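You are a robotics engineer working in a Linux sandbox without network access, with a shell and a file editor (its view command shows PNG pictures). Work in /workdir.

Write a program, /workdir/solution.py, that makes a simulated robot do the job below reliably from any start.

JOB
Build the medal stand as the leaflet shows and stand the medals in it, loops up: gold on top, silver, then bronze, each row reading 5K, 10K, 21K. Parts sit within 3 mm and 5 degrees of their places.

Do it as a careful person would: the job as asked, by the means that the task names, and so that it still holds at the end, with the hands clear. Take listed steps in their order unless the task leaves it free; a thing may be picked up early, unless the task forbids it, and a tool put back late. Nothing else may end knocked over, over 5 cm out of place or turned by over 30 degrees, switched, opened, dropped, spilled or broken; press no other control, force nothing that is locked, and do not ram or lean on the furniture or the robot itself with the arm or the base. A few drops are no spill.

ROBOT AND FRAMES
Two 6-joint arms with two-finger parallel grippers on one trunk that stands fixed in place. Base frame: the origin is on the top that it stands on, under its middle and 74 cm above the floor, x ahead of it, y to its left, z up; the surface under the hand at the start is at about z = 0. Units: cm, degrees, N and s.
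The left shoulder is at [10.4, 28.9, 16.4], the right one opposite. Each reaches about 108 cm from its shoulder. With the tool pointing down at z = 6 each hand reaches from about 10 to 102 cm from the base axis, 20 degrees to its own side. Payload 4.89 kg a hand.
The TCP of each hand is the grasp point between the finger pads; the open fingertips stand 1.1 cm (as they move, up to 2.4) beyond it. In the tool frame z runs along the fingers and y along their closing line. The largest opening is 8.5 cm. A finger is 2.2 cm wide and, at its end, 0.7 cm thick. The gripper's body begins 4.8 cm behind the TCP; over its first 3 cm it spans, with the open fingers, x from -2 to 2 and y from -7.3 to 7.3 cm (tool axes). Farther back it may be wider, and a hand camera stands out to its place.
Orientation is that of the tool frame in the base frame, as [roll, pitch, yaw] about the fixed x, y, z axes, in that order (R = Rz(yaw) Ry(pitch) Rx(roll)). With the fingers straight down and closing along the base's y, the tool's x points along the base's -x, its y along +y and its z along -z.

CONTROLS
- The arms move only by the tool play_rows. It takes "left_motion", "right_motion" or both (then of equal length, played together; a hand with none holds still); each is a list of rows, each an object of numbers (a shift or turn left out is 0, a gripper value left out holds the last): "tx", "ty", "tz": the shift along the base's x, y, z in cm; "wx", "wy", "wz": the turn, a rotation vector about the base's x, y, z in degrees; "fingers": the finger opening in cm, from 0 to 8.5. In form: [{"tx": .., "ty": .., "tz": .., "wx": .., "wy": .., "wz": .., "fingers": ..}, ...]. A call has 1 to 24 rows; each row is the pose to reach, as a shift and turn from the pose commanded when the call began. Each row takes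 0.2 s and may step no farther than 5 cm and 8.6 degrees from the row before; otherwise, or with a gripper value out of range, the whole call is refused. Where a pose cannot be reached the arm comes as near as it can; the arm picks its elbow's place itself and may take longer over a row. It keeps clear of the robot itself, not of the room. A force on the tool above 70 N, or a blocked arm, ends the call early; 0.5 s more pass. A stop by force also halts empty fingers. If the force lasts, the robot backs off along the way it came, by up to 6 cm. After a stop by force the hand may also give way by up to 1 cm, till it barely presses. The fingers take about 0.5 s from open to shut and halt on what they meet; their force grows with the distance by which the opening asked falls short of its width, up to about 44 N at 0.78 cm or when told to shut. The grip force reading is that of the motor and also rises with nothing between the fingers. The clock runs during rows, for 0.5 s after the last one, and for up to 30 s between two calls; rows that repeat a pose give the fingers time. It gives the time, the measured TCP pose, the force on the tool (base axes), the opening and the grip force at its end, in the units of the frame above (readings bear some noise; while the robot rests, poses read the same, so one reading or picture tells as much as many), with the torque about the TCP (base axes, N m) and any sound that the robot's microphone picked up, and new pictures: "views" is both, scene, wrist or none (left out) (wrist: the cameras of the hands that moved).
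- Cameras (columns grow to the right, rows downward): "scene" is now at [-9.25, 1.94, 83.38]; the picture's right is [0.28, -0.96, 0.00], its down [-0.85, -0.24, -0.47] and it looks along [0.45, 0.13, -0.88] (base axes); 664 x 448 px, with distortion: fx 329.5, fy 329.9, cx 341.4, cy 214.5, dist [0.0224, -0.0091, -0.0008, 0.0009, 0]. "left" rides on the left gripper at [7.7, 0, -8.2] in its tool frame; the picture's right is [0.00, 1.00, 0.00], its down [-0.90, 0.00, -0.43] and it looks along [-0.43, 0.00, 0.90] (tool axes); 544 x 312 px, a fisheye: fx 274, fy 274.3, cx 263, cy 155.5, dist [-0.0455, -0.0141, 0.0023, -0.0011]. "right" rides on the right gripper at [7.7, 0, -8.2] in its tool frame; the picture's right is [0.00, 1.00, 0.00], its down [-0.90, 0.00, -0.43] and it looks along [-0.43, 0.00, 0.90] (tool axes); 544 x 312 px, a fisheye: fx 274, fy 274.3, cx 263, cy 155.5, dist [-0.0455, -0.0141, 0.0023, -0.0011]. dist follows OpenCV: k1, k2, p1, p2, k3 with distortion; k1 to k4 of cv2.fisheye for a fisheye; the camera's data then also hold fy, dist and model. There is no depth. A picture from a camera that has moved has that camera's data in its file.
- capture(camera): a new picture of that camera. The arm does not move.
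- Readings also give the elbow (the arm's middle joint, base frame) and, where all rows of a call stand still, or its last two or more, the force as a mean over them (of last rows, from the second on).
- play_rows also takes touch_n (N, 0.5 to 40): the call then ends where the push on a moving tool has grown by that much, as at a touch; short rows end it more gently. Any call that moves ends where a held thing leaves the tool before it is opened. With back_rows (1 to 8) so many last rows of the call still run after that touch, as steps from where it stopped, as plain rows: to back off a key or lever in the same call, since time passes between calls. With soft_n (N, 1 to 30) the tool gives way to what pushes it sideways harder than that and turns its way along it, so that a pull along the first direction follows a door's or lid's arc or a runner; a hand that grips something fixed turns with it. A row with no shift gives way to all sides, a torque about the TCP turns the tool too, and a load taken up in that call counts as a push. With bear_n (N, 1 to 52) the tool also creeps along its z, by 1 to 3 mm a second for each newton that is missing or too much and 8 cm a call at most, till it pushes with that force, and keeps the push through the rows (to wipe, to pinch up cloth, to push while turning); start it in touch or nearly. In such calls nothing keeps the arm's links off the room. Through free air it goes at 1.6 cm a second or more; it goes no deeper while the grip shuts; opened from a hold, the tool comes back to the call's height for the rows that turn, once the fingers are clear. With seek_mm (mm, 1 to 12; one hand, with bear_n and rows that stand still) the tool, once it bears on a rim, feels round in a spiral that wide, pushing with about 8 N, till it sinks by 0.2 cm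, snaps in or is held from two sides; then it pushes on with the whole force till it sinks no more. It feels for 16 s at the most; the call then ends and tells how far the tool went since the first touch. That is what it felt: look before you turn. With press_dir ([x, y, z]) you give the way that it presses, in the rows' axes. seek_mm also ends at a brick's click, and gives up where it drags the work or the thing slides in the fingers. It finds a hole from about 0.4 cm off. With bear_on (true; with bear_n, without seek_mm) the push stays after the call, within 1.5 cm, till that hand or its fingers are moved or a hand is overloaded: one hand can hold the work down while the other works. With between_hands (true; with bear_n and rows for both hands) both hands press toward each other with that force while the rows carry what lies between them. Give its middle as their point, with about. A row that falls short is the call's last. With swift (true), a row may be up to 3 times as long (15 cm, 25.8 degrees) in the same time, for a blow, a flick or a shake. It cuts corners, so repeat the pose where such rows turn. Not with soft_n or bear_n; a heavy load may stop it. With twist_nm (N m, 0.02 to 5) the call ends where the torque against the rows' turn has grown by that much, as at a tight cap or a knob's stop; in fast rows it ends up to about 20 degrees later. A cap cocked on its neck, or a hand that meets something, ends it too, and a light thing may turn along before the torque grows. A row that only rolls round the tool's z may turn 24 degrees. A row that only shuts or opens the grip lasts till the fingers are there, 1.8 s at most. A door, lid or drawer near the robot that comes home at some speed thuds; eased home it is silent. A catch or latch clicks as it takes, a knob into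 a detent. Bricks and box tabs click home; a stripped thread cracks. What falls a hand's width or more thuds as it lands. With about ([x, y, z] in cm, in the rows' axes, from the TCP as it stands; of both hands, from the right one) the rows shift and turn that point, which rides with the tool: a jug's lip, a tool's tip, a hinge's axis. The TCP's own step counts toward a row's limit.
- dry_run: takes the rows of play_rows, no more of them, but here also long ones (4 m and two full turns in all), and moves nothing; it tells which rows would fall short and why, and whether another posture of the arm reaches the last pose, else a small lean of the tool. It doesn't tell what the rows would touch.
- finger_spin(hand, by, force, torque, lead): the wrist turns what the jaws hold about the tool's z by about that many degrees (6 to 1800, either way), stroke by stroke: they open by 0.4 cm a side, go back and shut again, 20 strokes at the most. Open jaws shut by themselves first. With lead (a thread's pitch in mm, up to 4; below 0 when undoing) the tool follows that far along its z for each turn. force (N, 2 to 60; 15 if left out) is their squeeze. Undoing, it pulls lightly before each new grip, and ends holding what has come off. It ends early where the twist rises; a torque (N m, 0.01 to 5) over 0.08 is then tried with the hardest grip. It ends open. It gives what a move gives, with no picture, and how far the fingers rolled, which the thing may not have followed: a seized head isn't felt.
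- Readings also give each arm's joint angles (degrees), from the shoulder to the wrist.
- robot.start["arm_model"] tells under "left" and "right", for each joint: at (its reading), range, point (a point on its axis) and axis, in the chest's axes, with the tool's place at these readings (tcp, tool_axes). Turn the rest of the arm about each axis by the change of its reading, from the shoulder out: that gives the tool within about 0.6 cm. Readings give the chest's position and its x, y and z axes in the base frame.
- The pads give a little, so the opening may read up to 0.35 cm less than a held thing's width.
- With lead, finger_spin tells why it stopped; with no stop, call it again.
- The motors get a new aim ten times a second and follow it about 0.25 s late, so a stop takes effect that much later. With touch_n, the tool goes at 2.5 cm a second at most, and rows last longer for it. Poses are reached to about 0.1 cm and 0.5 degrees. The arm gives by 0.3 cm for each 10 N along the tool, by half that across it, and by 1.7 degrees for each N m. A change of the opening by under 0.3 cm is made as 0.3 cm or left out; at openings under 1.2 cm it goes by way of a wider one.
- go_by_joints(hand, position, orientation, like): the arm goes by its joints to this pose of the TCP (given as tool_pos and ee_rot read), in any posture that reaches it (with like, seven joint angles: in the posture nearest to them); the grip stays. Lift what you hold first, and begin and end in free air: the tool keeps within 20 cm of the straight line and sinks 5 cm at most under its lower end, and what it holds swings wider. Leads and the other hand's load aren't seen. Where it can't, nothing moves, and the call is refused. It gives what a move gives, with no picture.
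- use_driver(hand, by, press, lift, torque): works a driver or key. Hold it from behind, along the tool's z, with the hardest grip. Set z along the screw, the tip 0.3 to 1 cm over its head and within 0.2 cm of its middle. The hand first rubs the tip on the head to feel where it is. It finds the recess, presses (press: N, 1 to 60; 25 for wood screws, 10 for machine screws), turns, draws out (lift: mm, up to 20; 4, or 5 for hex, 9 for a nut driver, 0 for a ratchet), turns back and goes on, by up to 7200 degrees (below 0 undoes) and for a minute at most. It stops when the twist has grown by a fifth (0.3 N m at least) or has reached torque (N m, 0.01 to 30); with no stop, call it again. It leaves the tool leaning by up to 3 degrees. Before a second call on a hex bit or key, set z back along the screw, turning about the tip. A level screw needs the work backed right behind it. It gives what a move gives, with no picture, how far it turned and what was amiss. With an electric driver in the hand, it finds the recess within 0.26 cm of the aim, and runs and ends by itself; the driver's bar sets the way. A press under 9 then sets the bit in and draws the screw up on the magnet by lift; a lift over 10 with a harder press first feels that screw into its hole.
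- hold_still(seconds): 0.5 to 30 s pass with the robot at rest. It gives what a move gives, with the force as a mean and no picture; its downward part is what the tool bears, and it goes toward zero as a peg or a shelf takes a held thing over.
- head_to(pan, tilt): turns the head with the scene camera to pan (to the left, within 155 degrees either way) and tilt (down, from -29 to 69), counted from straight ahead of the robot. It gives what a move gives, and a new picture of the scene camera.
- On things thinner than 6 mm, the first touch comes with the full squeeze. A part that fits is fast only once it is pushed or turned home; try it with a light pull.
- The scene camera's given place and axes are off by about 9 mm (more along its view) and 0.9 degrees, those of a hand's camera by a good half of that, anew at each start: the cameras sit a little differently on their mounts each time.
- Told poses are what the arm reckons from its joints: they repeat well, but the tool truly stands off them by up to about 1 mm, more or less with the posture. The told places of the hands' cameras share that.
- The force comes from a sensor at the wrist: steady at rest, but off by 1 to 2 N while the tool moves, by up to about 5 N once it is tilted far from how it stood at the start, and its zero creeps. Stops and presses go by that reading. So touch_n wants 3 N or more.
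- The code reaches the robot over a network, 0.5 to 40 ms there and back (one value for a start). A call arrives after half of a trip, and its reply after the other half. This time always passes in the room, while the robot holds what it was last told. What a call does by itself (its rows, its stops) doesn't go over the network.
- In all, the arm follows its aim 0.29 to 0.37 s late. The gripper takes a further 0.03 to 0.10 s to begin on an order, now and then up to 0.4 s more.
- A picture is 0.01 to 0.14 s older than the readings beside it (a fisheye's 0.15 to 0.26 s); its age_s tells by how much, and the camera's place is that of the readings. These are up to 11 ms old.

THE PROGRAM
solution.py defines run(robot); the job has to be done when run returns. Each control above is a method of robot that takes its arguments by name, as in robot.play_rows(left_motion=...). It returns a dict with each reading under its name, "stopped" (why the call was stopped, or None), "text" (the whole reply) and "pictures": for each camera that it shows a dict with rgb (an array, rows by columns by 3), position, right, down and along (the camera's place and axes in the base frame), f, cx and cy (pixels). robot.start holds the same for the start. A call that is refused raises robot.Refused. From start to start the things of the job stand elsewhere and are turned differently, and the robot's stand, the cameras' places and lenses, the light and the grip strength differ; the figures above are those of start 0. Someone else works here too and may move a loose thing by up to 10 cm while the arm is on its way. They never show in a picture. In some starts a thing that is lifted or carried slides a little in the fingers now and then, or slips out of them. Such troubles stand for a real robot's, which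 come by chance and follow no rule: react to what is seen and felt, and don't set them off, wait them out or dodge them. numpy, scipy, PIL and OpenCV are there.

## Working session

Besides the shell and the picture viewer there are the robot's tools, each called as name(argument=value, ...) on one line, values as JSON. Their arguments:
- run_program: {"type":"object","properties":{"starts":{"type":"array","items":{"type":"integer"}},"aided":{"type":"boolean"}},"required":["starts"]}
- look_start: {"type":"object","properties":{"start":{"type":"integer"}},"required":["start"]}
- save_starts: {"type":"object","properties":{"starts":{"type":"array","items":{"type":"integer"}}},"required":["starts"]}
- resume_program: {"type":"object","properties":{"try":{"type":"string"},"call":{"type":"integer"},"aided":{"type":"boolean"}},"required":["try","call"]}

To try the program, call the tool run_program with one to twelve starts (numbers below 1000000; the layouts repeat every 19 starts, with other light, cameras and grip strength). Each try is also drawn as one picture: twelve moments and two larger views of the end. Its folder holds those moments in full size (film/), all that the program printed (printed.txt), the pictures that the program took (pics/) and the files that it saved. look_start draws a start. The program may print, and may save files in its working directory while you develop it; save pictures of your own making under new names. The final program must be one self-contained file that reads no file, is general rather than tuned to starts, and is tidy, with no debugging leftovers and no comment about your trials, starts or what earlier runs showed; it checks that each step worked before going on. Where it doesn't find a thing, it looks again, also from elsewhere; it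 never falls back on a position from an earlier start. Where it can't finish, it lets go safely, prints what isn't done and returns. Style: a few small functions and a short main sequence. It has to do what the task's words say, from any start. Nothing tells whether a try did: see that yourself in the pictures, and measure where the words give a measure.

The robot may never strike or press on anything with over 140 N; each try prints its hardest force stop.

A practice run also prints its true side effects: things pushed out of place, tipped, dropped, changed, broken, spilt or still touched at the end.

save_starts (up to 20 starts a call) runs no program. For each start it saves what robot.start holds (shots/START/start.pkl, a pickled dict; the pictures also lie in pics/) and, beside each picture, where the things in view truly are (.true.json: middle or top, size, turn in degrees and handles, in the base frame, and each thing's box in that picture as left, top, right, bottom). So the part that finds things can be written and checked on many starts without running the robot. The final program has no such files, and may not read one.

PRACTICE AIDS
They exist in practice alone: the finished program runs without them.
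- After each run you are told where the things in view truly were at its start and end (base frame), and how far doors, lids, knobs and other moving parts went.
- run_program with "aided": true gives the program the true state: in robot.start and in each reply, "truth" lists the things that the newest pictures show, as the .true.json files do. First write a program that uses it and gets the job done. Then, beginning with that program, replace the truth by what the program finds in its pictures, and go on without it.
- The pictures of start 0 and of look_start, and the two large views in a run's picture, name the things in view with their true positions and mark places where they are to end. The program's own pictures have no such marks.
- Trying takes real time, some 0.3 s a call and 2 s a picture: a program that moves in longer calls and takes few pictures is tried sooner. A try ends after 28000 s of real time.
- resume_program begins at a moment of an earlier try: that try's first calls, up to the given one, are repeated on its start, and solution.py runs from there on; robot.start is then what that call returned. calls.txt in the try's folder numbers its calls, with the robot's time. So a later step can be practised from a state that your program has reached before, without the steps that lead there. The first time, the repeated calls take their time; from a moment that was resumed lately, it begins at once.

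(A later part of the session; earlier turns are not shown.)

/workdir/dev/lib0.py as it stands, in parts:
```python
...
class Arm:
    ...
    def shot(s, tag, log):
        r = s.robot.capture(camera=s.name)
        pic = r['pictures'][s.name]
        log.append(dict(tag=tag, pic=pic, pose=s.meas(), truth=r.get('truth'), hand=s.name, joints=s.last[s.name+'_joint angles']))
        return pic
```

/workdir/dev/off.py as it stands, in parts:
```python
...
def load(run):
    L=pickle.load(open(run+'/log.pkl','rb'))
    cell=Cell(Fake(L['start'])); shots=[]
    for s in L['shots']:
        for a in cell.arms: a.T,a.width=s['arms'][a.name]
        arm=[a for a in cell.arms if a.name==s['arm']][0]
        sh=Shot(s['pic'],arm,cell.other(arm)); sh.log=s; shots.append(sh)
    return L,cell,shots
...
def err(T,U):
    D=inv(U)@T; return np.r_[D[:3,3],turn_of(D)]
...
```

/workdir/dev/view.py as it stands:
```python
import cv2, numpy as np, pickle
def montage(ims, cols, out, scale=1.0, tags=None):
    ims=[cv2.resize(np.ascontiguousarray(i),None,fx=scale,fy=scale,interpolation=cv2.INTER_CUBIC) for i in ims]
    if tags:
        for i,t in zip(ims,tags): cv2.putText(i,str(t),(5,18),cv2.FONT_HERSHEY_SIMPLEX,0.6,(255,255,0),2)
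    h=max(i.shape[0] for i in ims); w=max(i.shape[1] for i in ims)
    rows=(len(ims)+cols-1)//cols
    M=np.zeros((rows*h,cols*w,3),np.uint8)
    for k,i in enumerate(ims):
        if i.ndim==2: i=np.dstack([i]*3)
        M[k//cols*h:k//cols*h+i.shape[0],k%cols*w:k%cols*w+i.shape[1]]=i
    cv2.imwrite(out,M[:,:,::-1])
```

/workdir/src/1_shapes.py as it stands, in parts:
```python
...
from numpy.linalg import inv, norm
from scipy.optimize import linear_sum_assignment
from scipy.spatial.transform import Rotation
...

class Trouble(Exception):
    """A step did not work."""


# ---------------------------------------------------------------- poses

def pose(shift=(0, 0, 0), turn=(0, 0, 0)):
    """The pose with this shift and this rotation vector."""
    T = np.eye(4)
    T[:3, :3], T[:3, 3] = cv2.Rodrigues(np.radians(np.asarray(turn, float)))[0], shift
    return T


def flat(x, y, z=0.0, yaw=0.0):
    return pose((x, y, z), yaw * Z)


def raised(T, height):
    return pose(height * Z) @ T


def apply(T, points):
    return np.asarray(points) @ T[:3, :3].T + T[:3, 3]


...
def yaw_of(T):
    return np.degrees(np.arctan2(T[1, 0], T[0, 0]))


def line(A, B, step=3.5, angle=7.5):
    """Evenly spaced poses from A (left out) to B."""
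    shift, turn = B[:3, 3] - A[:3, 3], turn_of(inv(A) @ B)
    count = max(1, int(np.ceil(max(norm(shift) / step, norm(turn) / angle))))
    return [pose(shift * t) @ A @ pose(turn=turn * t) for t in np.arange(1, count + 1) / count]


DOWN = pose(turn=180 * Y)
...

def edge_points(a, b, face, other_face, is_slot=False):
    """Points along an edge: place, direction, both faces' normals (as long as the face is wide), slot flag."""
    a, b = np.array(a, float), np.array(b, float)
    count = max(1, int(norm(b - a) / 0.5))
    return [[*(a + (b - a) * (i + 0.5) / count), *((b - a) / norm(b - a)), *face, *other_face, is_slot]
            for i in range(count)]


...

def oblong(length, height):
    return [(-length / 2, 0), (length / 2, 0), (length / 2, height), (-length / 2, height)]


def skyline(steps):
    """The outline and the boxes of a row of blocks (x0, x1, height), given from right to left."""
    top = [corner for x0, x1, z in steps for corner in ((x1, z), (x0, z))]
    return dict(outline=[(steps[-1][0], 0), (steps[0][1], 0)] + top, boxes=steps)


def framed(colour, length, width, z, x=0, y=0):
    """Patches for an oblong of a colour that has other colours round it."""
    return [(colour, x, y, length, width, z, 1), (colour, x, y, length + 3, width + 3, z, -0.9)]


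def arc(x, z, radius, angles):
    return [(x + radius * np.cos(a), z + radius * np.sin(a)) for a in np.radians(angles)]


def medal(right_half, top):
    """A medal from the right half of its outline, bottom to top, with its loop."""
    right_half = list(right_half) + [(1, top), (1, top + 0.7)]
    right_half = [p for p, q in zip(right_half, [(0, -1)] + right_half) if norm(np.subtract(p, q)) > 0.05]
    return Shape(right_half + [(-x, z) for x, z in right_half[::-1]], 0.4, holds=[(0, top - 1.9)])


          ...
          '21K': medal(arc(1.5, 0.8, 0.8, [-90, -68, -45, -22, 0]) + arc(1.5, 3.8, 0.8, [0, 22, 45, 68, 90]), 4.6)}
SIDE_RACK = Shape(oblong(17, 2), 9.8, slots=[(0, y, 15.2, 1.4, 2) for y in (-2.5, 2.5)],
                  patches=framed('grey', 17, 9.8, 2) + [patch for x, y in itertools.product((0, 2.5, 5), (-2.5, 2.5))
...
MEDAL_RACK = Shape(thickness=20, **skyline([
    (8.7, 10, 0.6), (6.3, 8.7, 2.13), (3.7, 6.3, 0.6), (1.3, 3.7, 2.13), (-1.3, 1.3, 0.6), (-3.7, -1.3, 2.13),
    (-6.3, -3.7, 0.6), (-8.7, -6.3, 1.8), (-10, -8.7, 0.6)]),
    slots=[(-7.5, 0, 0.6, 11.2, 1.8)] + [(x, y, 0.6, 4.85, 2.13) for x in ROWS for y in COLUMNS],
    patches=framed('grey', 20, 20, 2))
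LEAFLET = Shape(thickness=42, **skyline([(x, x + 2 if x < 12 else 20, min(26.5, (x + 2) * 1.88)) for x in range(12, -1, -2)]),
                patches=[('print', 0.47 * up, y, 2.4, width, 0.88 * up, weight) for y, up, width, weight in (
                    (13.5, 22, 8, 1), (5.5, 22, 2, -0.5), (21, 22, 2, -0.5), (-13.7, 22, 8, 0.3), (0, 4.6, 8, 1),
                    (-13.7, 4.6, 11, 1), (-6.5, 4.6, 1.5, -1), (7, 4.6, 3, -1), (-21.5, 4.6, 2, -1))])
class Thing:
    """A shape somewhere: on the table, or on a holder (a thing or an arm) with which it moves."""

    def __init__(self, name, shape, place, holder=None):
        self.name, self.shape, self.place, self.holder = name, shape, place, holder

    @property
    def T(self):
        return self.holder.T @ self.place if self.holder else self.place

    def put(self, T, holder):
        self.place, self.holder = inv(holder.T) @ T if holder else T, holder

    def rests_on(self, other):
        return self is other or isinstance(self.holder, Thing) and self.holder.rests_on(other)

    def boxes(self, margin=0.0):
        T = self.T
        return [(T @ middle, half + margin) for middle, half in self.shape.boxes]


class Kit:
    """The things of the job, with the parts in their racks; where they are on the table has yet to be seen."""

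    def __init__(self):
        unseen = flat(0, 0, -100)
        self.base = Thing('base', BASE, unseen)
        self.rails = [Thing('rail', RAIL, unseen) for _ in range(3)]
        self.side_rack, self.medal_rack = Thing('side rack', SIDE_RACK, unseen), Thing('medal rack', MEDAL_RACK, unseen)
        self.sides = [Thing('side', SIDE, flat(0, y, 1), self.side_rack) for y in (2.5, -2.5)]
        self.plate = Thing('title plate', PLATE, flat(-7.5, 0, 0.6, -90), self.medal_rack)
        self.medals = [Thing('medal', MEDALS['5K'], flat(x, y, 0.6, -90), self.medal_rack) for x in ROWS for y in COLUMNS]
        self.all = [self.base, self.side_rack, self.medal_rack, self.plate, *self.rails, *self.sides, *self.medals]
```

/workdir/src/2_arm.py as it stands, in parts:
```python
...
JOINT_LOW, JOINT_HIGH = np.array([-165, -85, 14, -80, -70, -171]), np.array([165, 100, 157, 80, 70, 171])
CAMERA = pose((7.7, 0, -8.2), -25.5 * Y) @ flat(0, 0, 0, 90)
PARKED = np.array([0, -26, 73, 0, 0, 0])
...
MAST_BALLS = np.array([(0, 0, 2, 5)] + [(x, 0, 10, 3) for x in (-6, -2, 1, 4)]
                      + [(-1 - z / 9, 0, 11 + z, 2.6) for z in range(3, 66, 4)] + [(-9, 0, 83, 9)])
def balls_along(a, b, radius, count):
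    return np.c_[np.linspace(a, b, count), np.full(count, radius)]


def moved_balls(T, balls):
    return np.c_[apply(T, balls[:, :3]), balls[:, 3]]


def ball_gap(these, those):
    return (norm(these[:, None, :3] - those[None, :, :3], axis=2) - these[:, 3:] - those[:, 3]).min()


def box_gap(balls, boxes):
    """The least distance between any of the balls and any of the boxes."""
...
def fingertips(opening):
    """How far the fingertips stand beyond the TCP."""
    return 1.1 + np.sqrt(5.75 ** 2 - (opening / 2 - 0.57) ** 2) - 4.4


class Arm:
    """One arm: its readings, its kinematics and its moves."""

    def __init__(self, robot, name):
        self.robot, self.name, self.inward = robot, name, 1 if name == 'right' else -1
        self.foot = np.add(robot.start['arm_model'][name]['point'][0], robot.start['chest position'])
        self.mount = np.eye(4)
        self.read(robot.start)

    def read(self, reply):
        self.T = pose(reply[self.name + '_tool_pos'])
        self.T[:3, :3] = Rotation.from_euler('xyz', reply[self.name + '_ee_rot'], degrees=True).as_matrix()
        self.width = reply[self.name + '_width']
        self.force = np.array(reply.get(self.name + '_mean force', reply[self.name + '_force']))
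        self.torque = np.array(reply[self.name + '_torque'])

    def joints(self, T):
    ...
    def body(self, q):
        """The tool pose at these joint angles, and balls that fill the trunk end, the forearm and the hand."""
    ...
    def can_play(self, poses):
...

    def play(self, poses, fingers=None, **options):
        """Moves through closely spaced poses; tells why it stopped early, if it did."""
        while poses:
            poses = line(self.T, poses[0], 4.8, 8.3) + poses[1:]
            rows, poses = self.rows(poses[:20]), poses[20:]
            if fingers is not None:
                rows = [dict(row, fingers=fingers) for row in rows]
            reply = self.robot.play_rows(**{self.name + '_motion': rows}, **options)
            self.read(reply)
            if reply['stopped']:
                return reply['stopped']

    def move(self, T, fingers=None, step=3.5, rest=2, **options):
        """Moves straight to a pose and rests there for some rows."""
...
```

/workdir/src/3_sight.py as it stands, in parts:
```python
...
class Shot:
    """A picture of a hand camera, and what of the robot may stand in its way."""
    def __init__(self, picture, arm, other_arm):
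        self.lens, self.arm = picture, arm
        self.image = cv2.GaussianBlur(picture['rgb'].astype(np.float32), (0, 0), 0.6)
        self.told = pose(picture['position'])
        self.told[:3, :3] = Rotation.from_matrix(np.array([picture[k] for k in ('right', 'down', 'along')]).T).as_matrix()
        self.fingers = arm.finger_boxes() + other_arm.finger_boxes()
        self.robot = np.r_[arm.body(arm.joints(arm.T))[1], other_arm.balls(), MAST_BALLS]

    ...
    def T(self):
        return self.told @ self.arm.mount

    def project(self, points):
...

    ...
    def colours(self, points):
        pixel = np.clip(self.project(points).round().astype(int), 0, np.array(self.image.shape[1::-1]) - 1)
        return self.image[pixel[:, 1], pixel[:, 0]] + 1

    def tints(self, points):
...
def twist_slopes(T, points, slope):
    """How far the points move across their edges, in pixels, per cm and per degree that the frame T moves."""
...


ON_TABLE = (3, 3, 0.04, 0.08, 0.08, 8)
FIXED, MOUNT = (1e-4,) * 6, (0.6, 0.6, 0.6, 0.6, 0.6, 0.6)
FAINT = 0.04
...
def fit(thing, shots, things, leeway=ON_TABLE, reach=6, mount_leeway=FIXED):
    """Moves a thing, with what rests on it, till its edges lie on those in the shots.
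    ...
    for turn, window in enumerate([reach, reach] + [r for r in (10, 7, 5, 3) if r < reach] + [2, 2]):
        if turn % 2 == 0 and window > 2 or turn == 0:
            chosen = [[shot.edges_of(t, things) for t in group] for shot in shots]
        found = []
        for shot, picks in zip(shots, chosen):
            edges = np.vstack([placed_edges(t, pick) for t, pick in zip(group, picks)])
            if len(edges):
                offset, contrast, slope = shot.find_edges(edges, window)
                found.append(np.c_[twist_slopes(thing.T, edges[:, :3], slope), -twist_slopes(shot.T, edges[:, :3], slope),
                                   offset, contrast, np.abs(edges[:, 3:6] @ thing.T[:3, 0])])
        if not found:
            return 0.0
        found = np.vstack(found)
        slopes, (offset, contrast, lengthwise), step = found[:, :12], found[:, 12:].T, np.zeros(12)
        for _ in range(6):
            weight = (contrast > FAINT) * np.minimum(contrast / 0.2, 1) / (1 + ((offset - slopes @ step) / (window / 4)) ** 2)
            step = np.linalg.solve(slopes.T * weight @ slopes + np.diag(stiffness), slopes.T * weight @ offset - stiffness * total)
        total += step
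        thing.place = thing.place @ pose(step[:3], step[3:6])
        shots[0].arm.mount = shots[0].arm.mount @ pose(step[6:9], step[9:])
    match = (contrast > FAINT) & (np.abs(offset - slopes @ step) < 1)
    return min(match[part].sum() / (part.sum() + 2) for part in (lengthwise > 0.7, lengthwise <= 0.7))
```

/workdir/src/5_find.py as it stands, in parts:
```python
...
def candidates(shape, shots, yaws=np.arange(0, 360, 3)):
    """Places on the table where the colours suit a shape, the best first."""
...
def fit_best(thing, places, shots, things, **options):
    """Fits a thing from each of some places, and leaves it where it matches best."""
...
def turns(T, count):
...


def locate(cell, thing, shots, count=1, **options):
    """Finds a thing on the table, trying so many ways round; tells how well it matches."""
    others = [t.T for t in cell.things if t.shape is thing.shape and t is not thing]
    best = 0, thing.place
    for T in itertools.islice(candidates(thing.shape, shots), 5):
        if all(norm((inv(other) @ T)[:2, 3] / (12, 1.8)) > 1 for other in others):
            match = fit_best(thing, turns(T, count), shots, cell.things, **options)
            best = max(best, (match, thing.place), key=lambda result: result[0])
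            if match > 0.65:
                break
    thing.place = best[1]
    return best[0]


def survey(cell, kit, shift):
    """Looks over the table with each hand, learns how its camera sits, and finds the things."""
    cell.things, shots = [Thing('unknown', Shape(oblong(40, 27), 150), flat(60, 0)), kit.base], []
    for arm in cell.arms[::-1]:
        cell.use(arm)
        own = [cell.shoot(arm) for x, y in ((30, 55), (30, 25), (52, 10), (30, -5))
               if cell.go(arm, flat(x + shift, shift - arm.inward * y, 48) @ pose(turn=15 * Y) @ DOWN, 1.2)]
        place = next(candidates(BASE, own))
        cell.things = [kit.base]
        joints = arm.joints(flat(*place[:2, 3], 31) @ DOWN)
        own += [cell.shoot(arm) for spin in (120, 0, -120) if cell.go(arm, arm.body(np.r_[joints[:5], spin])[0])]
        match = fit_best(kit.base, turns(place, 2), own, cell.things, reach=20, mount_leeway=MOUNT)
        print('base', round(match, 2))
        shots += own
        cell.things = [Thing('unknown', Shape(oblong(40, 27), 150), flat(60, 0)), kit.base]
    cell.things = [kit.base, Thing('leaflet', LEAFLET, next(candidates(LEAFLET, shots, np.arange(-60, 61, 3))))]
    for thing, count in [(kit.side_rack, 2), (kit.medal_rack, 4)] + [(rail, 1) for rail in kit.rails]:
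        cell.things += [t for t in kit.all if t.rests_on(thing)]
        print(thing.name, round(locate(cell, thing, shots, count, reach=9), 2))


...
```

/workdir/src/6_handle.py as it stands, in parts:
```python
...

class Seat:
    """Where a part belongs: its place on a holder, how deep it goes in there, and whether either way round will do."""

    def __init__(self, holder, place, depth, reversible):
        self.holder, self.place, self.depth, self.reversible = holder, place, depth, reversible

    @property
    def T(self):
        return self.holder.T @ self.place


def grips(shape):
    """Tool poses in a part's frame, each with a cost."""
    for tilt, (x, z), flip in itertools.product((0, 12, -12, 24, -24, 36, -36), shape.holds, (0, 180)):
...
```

```bash
cd /workdir && mkdir -p old && cp -r src old/src_v1 && python3 - <<'E'
import re
p='src/1_shapes.py'; s=open(p).read()
s=s.replace('''class Trouble(Exception):
    """A step did not work."""
''','''class Trouble(Exception):
    """A step did not work."""


class Astray(Trouble):
    """A part is not where it was thought to be."""
''')
a=s.index('def edge_points'); b=s.index('def oblong')
s=s[:a]+'''def edge_points(a, b, face, other_face, spacing, is_slot=False):
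    """Points along an edge: place, direction, both faces' normals (as long as the face is wide), slot flag."""
    count = max(1, int(norm(b - a) / spacing))
    return [[*(a + (b - a) * (i + 0.5) / count), *((b - a) / norm(b - a)), *face, *other_face, is_slot] for i in range(count)]


class Shape:
    """An outline in x and z (anticlockwise) drawn out along y, with slots (x, y, length, width, z) in its top.

    Boxes (x0, x1, z1) from the foot up stand for its bulk. Patches (colour, x, y, length, width, z, weight) tell how it
    looks from above. Holds (x, z, angle) are fingertip places on its faces, pinches (x, z, angle, width) on its rim.
    """

    def __init__(self, outline, thickness, boxes=None, slots=(), patches=(), holds=(), pinches=()):
        corners = np.array([(x, 0, z) for x, z in outline], float)
        self.corners, self.thickness, self.patches, self.holds, self.pinches = corners, thickness, patches, holds, pinches
        self.length, self.height = np.ptp(corners[:, 0]), corners[:, 2].max()
        boxes = boxes or [(corners[:, 0].min(), corners[:, 0].max(), self.height)]
        self.boxes = [(flat((x0 + x1) / 2, 0, z1 / 2), np.array([x1 - x0, thickness, z1]) / 2) for x0, x1, z1 in boxes]
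        edges, half, spacing = [], Y * thickness / 2, min(0.5, thickness / 2)
        for before, a, b in zip(np.roll(corners, 1, 0), corners, np.roll(corners, -1, 0)):
            wall, last_wall = np.cross(Y, b - a), np.cross(Y, a - before)
            for s in (-1, 1):
                edges += edge_points(a + s * half, b + s * half, 2 * s * Y, wall / norm(wall) * thickness, spacing)
            if np.cross(wall, last_wall)[1] > 0.45 * norm(wall) * norm(last_wall):
                edges += edge_points(a - half, a + half, wall, last_wall, spacing)
        for (x, y, length, width, z), s in itertools.product(slots, (-1, 1)):
            middle, along, across = np.array([x, y, z]), X * length / 2, Y * width / 2
            edges += edge_points(middle + s * across - along, middle + s * across + along, Z, -0.01 * s * Y, 0.5, True)
            edges += edge_points(middle + s * along - across, middle + s * along + across, Z, -0.01 * s * X, 0.25, True)
        self.edges = np.array(edges)


'''+s[b:]
a=s.index('def medal('); b=s.index('SIDE_RACK =')
s=s[:a]+'''def medal(right_half, top, pinches):
    """A medal from the right half of its outline, bottom to top, with its loop."""
    right_half = list(right_half) + [(1, top), (1, top + 0.7)]
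    right_half = [p for p, q in zip(right_half, [(0, -1)] + right_half) if norm(np.subtract(p, q)) > 0.05]
    holds = [(0, top - 1.9, 0)] + [(*arc(0, top / 2, 1.2, [90 - angle])[0], angle) for angle in (-75, 75, -140, 140, 180)]
    return Shape(right_half + [(-x, z) for x, z in right_half[::-1]], 0.4, holds=holds,
                 pinches=[(0, top / 2, angle, width) for angle, width in pinches] + [(0, top / 2 + 0.35, 90, top + 0.7)])


BASE = Shape(oblong(29, 2), 20, slots=[(-11, 1.5, 1.35, 15.15, 2), (11, 1.5, 1.35, 15.15, 2), (0, -8.5, 11.15, 0.55, 2)],
             patches=framed('walnut', 29, 20, 2))
SIDE = Shape(thickness=1.2, holds=[(2.5, 5.2, 0), (4, 6.5, 0)], pinches=[(0, 3.2, 90, 6.4), (-5, 1.7, 90, 3.4)], **skyline([
    block for x, z in ((5, 10.1), (0, 7.1), (-5, 4.1))
    for block in ((x + 1.375, x + 2.5, z), (x - 1.375, x + 1.375, z - 0.7), (x - 2.5, x - 1.375, z))]))
RAIL = Shape([(-13, 0), (-11.675, 0), (-11.675, 0.7), (-10.325, 0.7), (-10.325, 0), (10.325, 0), (10.325, 0.7),
              (11.675, 0.7), (11.675, 0), (13, 0), (13, 2.8), (-13, 2.8)], 2.6,
             slots=[(x, 0, 4.85, 0.55, 2.8) for x in (-6.4, 0, 6.4)], patches=framed('oak', 26, 2.6, 2.8),
             holds=[(x, z, angle) for z, angle in ((1, 0), (1.8, 180)) for x in (0, -3.2, 3.2)],
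             pinches=[(x, 1.4, 90, 2.8) for x in (-3.2, 3.2, -7, 7)])
PLATE = Shape(oblong(11, 3.4), 0.4, holds=[(x, 1.7, angle) for angle in (0, 180) for x in (0, -2.5, 2.5)],
              pinches=[(x, 1.7, 90, 3.4) for x in (-2.5, 2.5, -4, 4, 0)])
MEDALS = {'5K': medal(arc(0, 2.5, 2.5, np.linspace(-84, 66.4, 13)), 4.98, [(angle, 5) for angle in range(-30, 31, 15)]),
          '10K': medal([(1.4, 0), (2.8, 2.425), (1.4, 4.85)], 4.85, [(-30, 4.85), (30, 4.85), (0, 5.6)]),
          '21K': medal(arc(1.5, 0.8, 0.8, [-90, -68, -45, -22, 0]) + arc(1.5, 3.8, 0.8, [0, 22, 45, 68, 90]), 4.6, [(0, 4.6)])}
'''+s[b:]
s=s.replace('''    def rests_on(self, other):
        return self is other or isinstance(self.holder, Thing) and self.holder.rests_on(other)
''','''    @property
    def root(self):
        return self.holder.root if isinstance(self.holder, Thing) else self

    @property
    def middle(self):
        return apply(self.T, self.shape.height / 2 * Z)

    def rests_on(self, other):
        return self is other or self.holder is other or isinstance(self.holder, Thing) and self.holder.rests_on(other)
''')
open(p,'w').write(s)

p='src/3_sight.py'; s=open(p).read()
s=s.replace('''        self.lens, self.arm = picture, arm
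''','''        self.lens, self.arm, self.tool, self.width = picture, arm, arm.T, arm.width
''')
s=s.replace('''        self.told = pose(picture['position'])
        self.told[:3, :3] = Rotation.from_matrix(np.array([picture[k] for k in ('right', 'down', 'along')]).T).as_matrix()
''','''        told = pose(picture['position'])
        told[:3, :3] = Rotation.from_matrix(np.array([picture[k] for k in ('right', 'down', 'along')]).T).as_matrix()
        self.on_tool = inv(arm.T) @ told
''')
s=s.replace("        return self.told @ self.arm.mount\n","        return self.tool @ self.arm.mount @ self.on_tool\n")
s=s.replace("-twist_slopes(shot.T, edges[:, :3], slope)","-twist_slopes(shot.tool, edges[:, :3], slope)")
s=s.replace("shots[0].arm.mount = shots[0].arm.mount @ pose(step[6:9], step[9:])","shots[0].arm.mount = pose(step[6:9], step[9:]) @ shots[0].arm.mount")
s=s.replace("FIXED, MOUNT = (1e-4,) * 6, (0.6, 0.6, 0.6, 0.6, 0.6, 0.6)","FIXED, MOUNT = (1e-4,) * 6, (0.6, 0.003, 0.6, 0.6, 0.6, 0.6)")
open(p,'w').write(s)
E
cat > dev/t20.py <<'E'
exec(open('/workdir/dev/off.py').read())
def centre_camera(arm, shots):
    across = np.arange(-150, 151) * 0.02
    pads = np.array([(1.1, y, z) for z in fingertips(arm.width) - np.arange(0.5, 3.3, 0.2) for y in across])
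    shade = np.median([np.log(s.colours(apply(s.tool, pads)).sum(1)).reshape(-1, len(across)) for s in shots], 0)
    reach = np.arange(75)
    middle = min(range(90, 211), key=lambda i: np.abs(shade[:, i + reach] - shade[:, i - reach]).mean())
    arm.mount = flat(0, -across[middle]) @ arm.mount
for run in sys.argv[1:]:
    L,cell,shots=load(run); out=[]
    tb=[t for t in L['start']['truth'] if 'base' in t['name']][0]
    for a in cell.arms:
      own=[s for s in shots if s.arm is a][:7]
      for lee in (0.6,0.003):
        a.mount=np.eye(4); a.width=own[0].width
        centre_camera(a,own)
        base=Thing('base',BASE,None)
        m=fit_best(base,turns(next(candidates(BASE,own)),2),own,[base],reach=20,mount_leeway=(0.6,lee,0.6,0.6,0.6,0.6))
        m1=a.mount.copy(); p1=base.middle
        m=fit(base,own,[base],reach=4,mount_leeway=(0.6,lee,0.6,0.6,0.6,0.6))
        d=err(a.mount,m1); keep=a.mount.copy(); centre_camera(a,own)
        print(run[9:],a.name,lee,round(m,2),'2nd',d.round(2),'fing',(a.mount@inv(keep))[1,3].round(2),'base',(base.middle-tb['centre']).round(2))
E
python3 dev/t20.py runs/009_start{0,7,9,4}
```

```text
start0 left 0.6 0.97 2nd [ 0.   -0.    0.    0.   -0.01  0.  ] fing -0.04 base [-0.13  0.02  0.  ]
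start0 left 0.003 0.97 2nd [-0.  0.  0. -0.  0. -0.] fing -0.02 base [-0.12  0.03  0.  ]
start0 right 0.6 0.99 2nd [-0.    0.   -0.01  0.    0.   -0.  ] fing -0.14 base [-0.14 -0.04  0.02]
start0 right 0.003 0.99 2nd [-0.01  0.   -0.01  0.    0.01 -0.  ] fing -0.02 base [-0.14 -0.03  0.03]
start7 left 0.6 0.98 2nd [-0.    0.   -0.    0.01  0.   -0.  ] fing -0.18 base [0.14 0.14 0.01]
start7 left 0.003 0.97 2nd [ 0.01  0.    0.    0.   -0.01  0.  ] fing -0.0 base [0.14 0.16 0.  ]
start7 right 0.6 1.0 2nd [ 0.  0. -0.  0. -0. -0.] fing -0.18 base [-0.   0.1  0. ]
start7 right 0.003 0.98 2nd [-0.    0.   -0.01  0.    0.   -0.  ] fing -0.02 base [-0.01  0.12  0.01]
start9 left 0.6 0.99 2nd [ 0.    0.    0.01  0.   -0.   -0.  ] fing -0.06 base [-0.07  0.03 -0.01]
start9 left 0.003 0.99 2nd [ 0.  0.  0.  0. -0.  0.] fing 0.04 base [-0.07  0.04 -0.01]
start9 right 0.6 0.99 2nd [ 0. -0. -0. -0.  0. -0.] fing -0.04 base [-0.06  0.04  0.01]
start9 right 0.003 0.99 2nd [ 0.  0. -0.  0. -0. -0.] fing 0.02 base [-0.06  0.05  0.01]
start4 left 0.6 0.98 2nd [-0.    0.    0.01  0.    0.   -0.  ] fing 0.06 base [ 0.08 -0.05 -0.03]
start4 left 0.003 0.98 2nd [-0.   -0.    0.01 -0.    0.   -0.  ] fing 0.02 base [ 0.08 -0.06 -0.02]
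start4 right 0.6 0.97 2nd [ 0.    0.   -0.    0.   -0.01 -0.  ] fing -0.06 base [ 0.08  0.01 -0.01]
start4 right 0.003 0.98 2nd [ 0.  0. -0.  0. -0.  0.] fing -0.02 base [ 0.07  0.01 -0.  ]
```

```bash
cd /workdir && python3 - <<'E'
p='src/3_sight.py'; s=open(p).read()
s=s.replace('''        pixel = np.clip(self.project(points).round().astype(int), 0, np.array(self.image.shape[1::-1]) - 1)
        return self.image[pixel[:, 1], pixel[:, 0]] + 1
''','''        pixel = self.project(points).T[::-1]
        return np.transpose([map_coordinates(self.image[..., i], pixel, order=1, mode='nearest') for i in range(3)]) + 1
''')
open(p,'w').write(s)
p='src/1_shapes.py'; s=open(p).read()
s=s.replace("from scipy.optimize","from scipy.ndimage import map_coordinates\nfrom scipy.optimize")
s=s.replace('''class Kit:
    """The things of the job, with the parts in their racks; where they are on the table has yet to be seen."""
''','''class Seat:
    """A place for a part on a holder (or on the table), how deep it goes in there, and the ways round that will do."""

    def __init__(self, holder, place, depth=0.0, yaws=(0, 180)):
        self.holder, self.place, self.depth, self.yaws = holder, place, depth, yaws

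    def at(self, yaw):
        return (self.holder.T if self.holder else np.eye(4)) @ self.place @ flat(0, 0, 0, yaw)


class Kit:
    """The things of the job, with the parts in their racks; where they are on the table has yet to be seen."""
''')
open(p,'w').write(s)

p='src/2_arm.py'; s=open(p).read()
s=s.replace('''class Arm:
''','''def finger_balls(opening):
    """Balls, in the tool's frame, that fill the fingers at this opening."""
    spots = [(x, 0.35, 0.35) for x in (-0.75, 0, 0.75)] + [(x, back, 0.6) for x in (-0.5, 0.5) for back in (1.3, 2.2, 3.1)]
    return np.array([(x, s * (opening / 2 + r), fingertips(opening) - back, r) for x, back, r in spots + [(0, 4.8, 1.5)] for s in (-1, 1)])


class Arm:
''')
s=s.replace('''        self.mount = np.eye(4)
''','''        self.mount, self.gripped = np.eye(4), 0
''')
s=s.replace('''        self.force = np.array(reply.get(self.name + '_mean force', reply[self.name + '_force']))
        self.torque = np.array(reply[self.name + '_torque'])
''','')
s=s.replace('''            self.read(reply)
            if reply['stopped']:
''','''            self.read(reply)
            if self.width < self.gripped - 0.3 or self.gripped and 'left the tool' in (reply['stopped'] or ''):
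                raise Astray('it slipped out of the fingers')
            if reply['stopped']:
''')
open(p,'w').write(s)
E
cat > src/4_cell.py <<'E'


# ---------------------------------------------------------------- getting about

NOTHING = np.zeros((0, 4))
SLIDE = 1.5


def outline_balls(shape, T):
    """Balls along the rim of a shape at a pose."""
    radius = max(shape.thickness * 0.7, 0.8)
    return moved_balls(T, np.vstack([balls_along(a, b, radius, 1 + int(norm(b - a) / 1.5))
                                     for a, b in zip(shape.corners, np.roll(shape.corners, 1, 0))]))


def thinned(poses, count):
    return [poses[i] for i in np.unique(np.linspace(0, len(poses) - 1, count).round().astype(int))]


class Cell:
    """Both arms, and what is known of the things on the table."""

    def __init__(self, robot):
        self.robot, self.things = robot, []
        self.arms, self.active = (Arm(robot, 'left'), Arm(robot, 'right')), None

    def other(self, arm):
        return self.arms[arm is self.arms[0]]

    def held(self, arm):
        return next((t for t in self.things if t.holder is arm), None)

    def shoot(self, arm):
        return Shot(self.robot.capture(camera=arm.name)['pictures'][arm.name], arm, self.other(arm))

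    def boxes(self, *but):
        """The boxes of all things but these and what rests on them."""
        return [box for t in self.things if not any(t.rests_on(other) for other in but if other) for box in t.boxes()]

    def load(self, part, grip):
        """Balls, in the tool's frame, for a part in a grip and for what rests on it, and for where it may slide to."""
        balls = np.vstack([outline_balls(t.shape, inv(part.T @ grip) @ t.T) for t in self.things if t.rests_on(part)])
        return np.r_[balls, balls + (0, 0, SLIDE, 0)]

    def clearance(self, arm, joints, load=NOTHING, partner=None, part=None):
        """The least room that the arm, its load and its fingers have at any of these joint angles."""
        joints = np.reshape(joints, (-1, 6))
        if not ((joints >= JOINT_LOW) & (joints <= JOINT_HIGH)).all():
            return -np.inf
        partner = np.r_[self.other(arm).balls() if partner is None else partner, MAST_BALLS]
        room, balls = np.inf, []
        for q in joints:
            T, near, fore, hand = arm.body(q)
            hand = np.r_[hand, moved_balls(T, load)]
            room = min(room, ball_gap(hand, near) - 1)
            balls += [near[4:], fore, hand]
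        balls = np.vstack(balls)
        side_wall = max([73] + [t.T[1, 3] + 20 for t in self.things if not isinstance(t.root.holder, Arm)])
        return min(room, ball_gap(balls, partner) - 0.5, box_gap(balls, self.boxes(part, arm)) + 1, (balls[:, 2] - balls[:, 3]).min(),
                   side_wall + 2 - (balls[:, 1] + balls[:, 3]).max(), 85 - (balls[:, 0] + balls[:, 3]).max())

    def route(self, arm, start, goal, load=NOTHING, partner=None, part=None):
        """Poses from start to goal: straight up till all is above the parts, over by the joints, straight down."""
        load, best = np.r_[load, finger_balls(arm.width)], (0.3, None, None)
        parts = [t for t in self.things if t.shape.holds and not isinstance(t.root.holder, Arm) and t is not part]
        tallest = max([0] + [t.T[2, 3] + t.shape.height for t in parts])
        least = [max(0, tallest + 1.5 - (moved_balls(T, load)[:, 2] - load[:, 3]).min()) for T in (start, goal)]
        for height in (0, 22, 28, 36, 46, 57):
            top, over = (raised(T, max(up, height - T[2, 3])) for T, up in zip((start, goal), least))
            a, b = arm.joints(top), arm.joints(over)
            if np.isnan(a + b).any():
                continue
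            sweep = np.abs(b - a)
            joints = np.linspace(a, b, 2 + int(max(sweep[0] + sweep[3:].sum(), 2 * sweep[:3].max()) / 7))
            upright = [arm.joints(T) for T in line(start, top, 5) + line(goal, over, 5)]
            room = min(self.clearance(arm, joints, load, partner, part), self.clearance(arm, upright, NOTHING, partner, part) + 1)
            if room - height / 60 > best[0]:
                best = room - height / 60, top, joints
            if room > 2.5:
                break
        if best[1] is None:
            return None
        poses = [start]
        for T in [best[1]] + [arm.body(q)[0] for q in best[2][1:]] + [goal]:
            poses += line(poses[-1], T, 4.5, 8)
        return poses

    def go(self, arm, goal, fingers=None):
        """Takes the tool to a pose by a clear way, if there is one."""
        part = self.held(arm)
        poses = self.route(arm, arm.T, goal, self.load(part, inv(part.place)) if part else NOTHING)
        if poses is None or not arm.can_play(thinned(poses, 24)):
            return False
        stopped = arm.play(poses[1:] + [goal] * 2, fingers)
        if stopped:
            raise Trouble(f'the {arm.name} arm was stopped on its way: {stopped}')
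        return True

    def park(self, arm):
        """Folds the arm upright, turned inward as far as it can go."""
        for heading in (90, 60, 30, 0, -30, -60):
            goal = arm.body(PARKED + (arm.inward * heading, 0, 0, 0, 0, 0))[0]
            if norm(goal - arm.T) < 1 or self.go(arm, goal):
                return

    def use(self, arm):
        """Gets the other arm out of this one's way."""
        if arm is not self.active:
            self.park(self.other(arm))
            self.active = arm

    def view(self, target, *eyes):
        """A picture of a point from one of these places, by whichever empty hand gets there best; None if neither does."""
        options, leans = [], (0 * X, 20 * X, -20 * X, 20 * Y, -20 * Y)
        for arm, eye, yaw, lean in itertools.product(self.arms, eyes, range(0, 360, 15), leans):
            T = flat(*eye, yaw) @ pose(turn=lean) @ DOWN @ pose(-CAMERA[:3, 3])
            x, y, z = apply(inv(T @ CAMERA), target)
            across, down, joints = np.degrees(np.arctan2(x, z)), np.degrees(np.arctan2(y, z)), arm.joints(T)
            if abs(across) < 33 and -22 < down < 3 and not self.held(arm) \
                    and self.clearance(arm, joints, finger_balls(arm.width), NOTHING) > 2:
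                travel = np.abs(joints - arm.joints(arm.T)).max() if arm is self.active else 400
                options.append((abs(down + 10) + 0.3 * abs(across) + 0.2 * norm(lean) + 0.2 * travel, arm, T))
        for _, arm, T in sorted(options, key=lambda option: option[0])[:8]:
            self.use(arm)
            if self.go(arm, T):
                return self.shoot(arm)

    def views(self, target, *eye_groups):
        return [shot for shot in (self.view(target, *eyes) for eyes in eye_groups) if shot]
E
python3 - <<'E'
p='/workdir/src/5_find.py'; s=open(p).read()
a=s.index('def survey(')
s=s[:a]+'''def centre_camera(arm, shots):
    """Shifts the camera on its mount till the two fingers mirror each other in its pictures."""
    across, reach = np.arange(-150, 151) * 0.02, np.arange(75)
    pads = np.array([(1.1, y, z) for z in fingertips(arm.width) - np.arange(0.5, 3.3, 0.2) for y in across])
    shade = np.median([np.log(shot.colours(apply(shot.tool, pads)).sum(1)).reshape(-1, len(across)) for shot in shots], 0)
    middle = min(range(90, 211), key=lambda i: np.abs(shade[:, i + reach] - shade[:, i - reach]).mean())
    arm.mount = flat(0, -across[middle]) @ arm.mount


def look_over(cell, arm, base, shift):
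    """Pictures of the table by one hand; closer ones of the base tell how its camera sits."""
    cell.things = [Thing('unseen', Shape(oblong(40, 27), 150), flat(60, 0))]
    cell.use(arm)
    shots = [cell.shoot(arm) for x, y in ((30, 55), (30, 25), (52, 10), (30, -5))
             if cell.go(arm, flat(x + shift, shift - arm.inward * y, 48) @ pose(turn=15 * Y) @ DOWN, 1.2)]
    place = next(candidates(BASE, shots), None) if shots else None
    if place is None:
        return []
    cell.things = [base]
    joints = arm.joints(flat(*place[:2, 3], 26) @ DOWN)
    shots += [cell.shoot(arm) for spin in (120, 0, -120) if cell.go(arm, arm.body(np.r_[joints[:5], spin])[0])]
    centre_camera(arm, shots)
    match = fit_best(base, turns(place, 2), shots, cell.things, reach=20, mount_leeway=MOUNT)
    print('base', len(shots), round(match, 2))
    return shots if match > 0.8 else []


def survey(cell, kit):
    """Finds the things on the table, looking again from elsewhere as long as one is missing."""
    for shift in (0, 4, -4):
        by_hand = [look_over(cell, arm, kit.base, shift) for arm in cell.arms[::-1]]
        shots = sum(by_hand, [])
        if all(by_hand):
            cell.things = [kit.base] + [Thing('leaflet', LEAFLET, T) for T in
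                                        itertools.islice(candidates(LEAFLET, shots, np.arange(-60, 61, 3)), 1)]
            for thing in [kit.side_rack, kit.medal_rack] + kit.rails:
                cell.things += [t for t in kit.all if t.rests_on(thing)]
                if locate(cell, thing, shots) < 0.6:
                    break
            else:
                return
    raise Trouble('not all things were found')


METALS = {'gold': (0.24, 0.95), 'silver': (-0.04, -0.09), 'bronze': (0.5, 0.5)}
GLYPHS = {'0': [(0, 76), (-24, 55), (-24, -55), (0, -76), (24, -55), (24, 55), (0, 76)],
          '1': [(-28, 50), (0, 75), (0, -75)],
          '2': [(-25, 45), (0, 76), (25, 45), (-25, -73), (33, -73)],
          '5': [(28, 74), (-22, 74), (-25, 10), (5, 25), (25, 0), (25, -55), (0, -76), (-26, -50)],
          'K': [(0, 78), (0, -78), (0, -15), (52, 78), (20, 15), (55, -78)]}


def lettering(text, places):
    """A picture, a millimetre to the pixel, of glyphs at these places."""
    page = np.ones((240, 300), np.float32)
    for glyph, x in zip(text, places):
        cv2.polylines(page, [np.int32(GLYPHS[glyph]) * (1, -1) + (150 + x, 120)], False, 0, 22)
    return cv2.GaussianBlur(cv2.resize(page, (30, 24), interpolation=cv2.INTER_AREA), (0, 0), 0.9)


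PRINTS = {'5K': lettering('5K', (-49, 20)), '10K': lettering('10K', (-89, -17, 55)), '21K': lettering('21K', (-84, 6, 56))}


def face_of(thing, shot, race):
    """The places on a standing medal's near face, row by row, round where this race would be printed."""
    side = np.sign(apply(inv(thing.T), shot.T[:3, 3])[1])
    x, z = np.meshgrid(side * (16.5 - np.arange(34)) / 10, MEDALS[race].height / 2 + 1 - np.arange(23) / 10)
    return apply(thing.T, np.stack([x, np.full(x.shape, 0.2 * side), z], -1))


def print_match(thing, shot, race):
    """How well a standing medal shows the print of this race."""
    face = face_of(thing, shot, race)
    shade, page = np.log(shot.colours(face.reshape(-1, 3)).sum(1)).reshape(face.shape[:2]), PRINTS[race][:19]
    return cv2.matchTemplate(shade - shade.mean(1, keepdims=True), page - page.mean(1, keepdims=True), cv2.TM_CCOEFF_NORMED).max()


def read_medals(cell, kit):
    """Tells each medal's metal by its colour and its race by its print."""
    rack, kinds = kit.medal_rack, list(itertools.product(METALS, MEDALS))
    for shift in (0, 6, -6):
        shots = cell.views(apply(rack.T, (2.5, 0, 3)), *(apply(rack.T, [(x, y + shift, 22) for y in (0, -5, 5)]) for x in (-16, 22)))
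        if not shots or fit_best(rack, turns(rack.T, 2), shots, cell.things) < 0.4:
            find_moved(cell, rack)
            continue
        tints = [np.median([np.median(shot.tints(face_of(t, shot, '5K')[:10, 8:26].reshape(-1, 3)), 0) for shot in shots], 0)
                 for t in kit.medals]
        matches = np.array([[max(print_match(t, shot, race) for shot in shots) for _, race in kinds] for t in kit.medals])
        chosen = linear_sum_assignment([[norm(tint[1:] - METALS[metal]) for metal, _ in kinds] for tint in tints] - matches)
        print('medals', len(shots), chosen[1], matches[chosen].round(2))
        if matches[chosen].min() > 0.65:
            for thing, kind in zip(kit.medals, chosen[1]):
                thing.name, thing.shape = '%s %s medal' % kinds[kind], MEDALS[kinds[kind][1]]
            return
    raise Trouble('the medals could not be told apart')


def around(point, distance, height, bearings):
    return [point + (distance * np.cos(a), distance * np.sin(a), height) for a in np.radians(bearings)]


def find_moved(cell, thing):
    """Finds a thing on the table that is no longer where it was."""
    spot = thing.middle
    for first in (0, 90, 45):
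        shots = cell.views(spot, *(around(spot, 14, 44, first + turn + np.array([0, -30, 30])) for turn in (0, 180)))
        if shots and locate(cell, thing, shots) > 0.55:
            return
    raise Trouble(f'the {thing.name} was not found again')


SEATED = (0.03, 0.1, 0.03, 0.3, 0.1, 0.5)


def look_at(cell, shot, thing):
    """Measures afresh a thing that should be in view, and what it rests on; tells whether that is still there."""
    root, before = thing.root, thing.root.place
    root.place = flat(*root.T[:2, 3], 0, yaw_of(root.T))
    match = fit(root, [shot], cell.things)
    print('  look', root.name, round(match, 2), (root.place - before)[:3, 3].round(2))
    if match < 0.28 or norm((root.place - before)[:3, 3]) > 1:
        root.place = before
        return False
    if thing is not root and thing.shape is RAIL:
        fit(thing, [shot], cell.things, SEATED, 3)
    return True
'''
s=s.replace('''def locate(cell, thing, shots, count=1, **options):
    """Finds a thing on the table, trying so many ways round; tells how well it matches."""
''','''def locate(cell, thing, shots):
    """Finds a thing that stands on the table; tells how well it matches."""
    count = {RAIL: 1, MEDAL_RACK: 4}.get(thing.shape, 2)
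''').replace("shots, cell.things, **options)\n            best","shots, cell.things, reach=9)\n            best")
s=s.replace("    thing.place = best[1]\n","    thing.place = best[1]\n    print(' locate', thing.name, round(best[0], 2), thing.place[:2, 3].round(1))\n")
open(p,'w').write(s)
E
```

```text
(no output)
```

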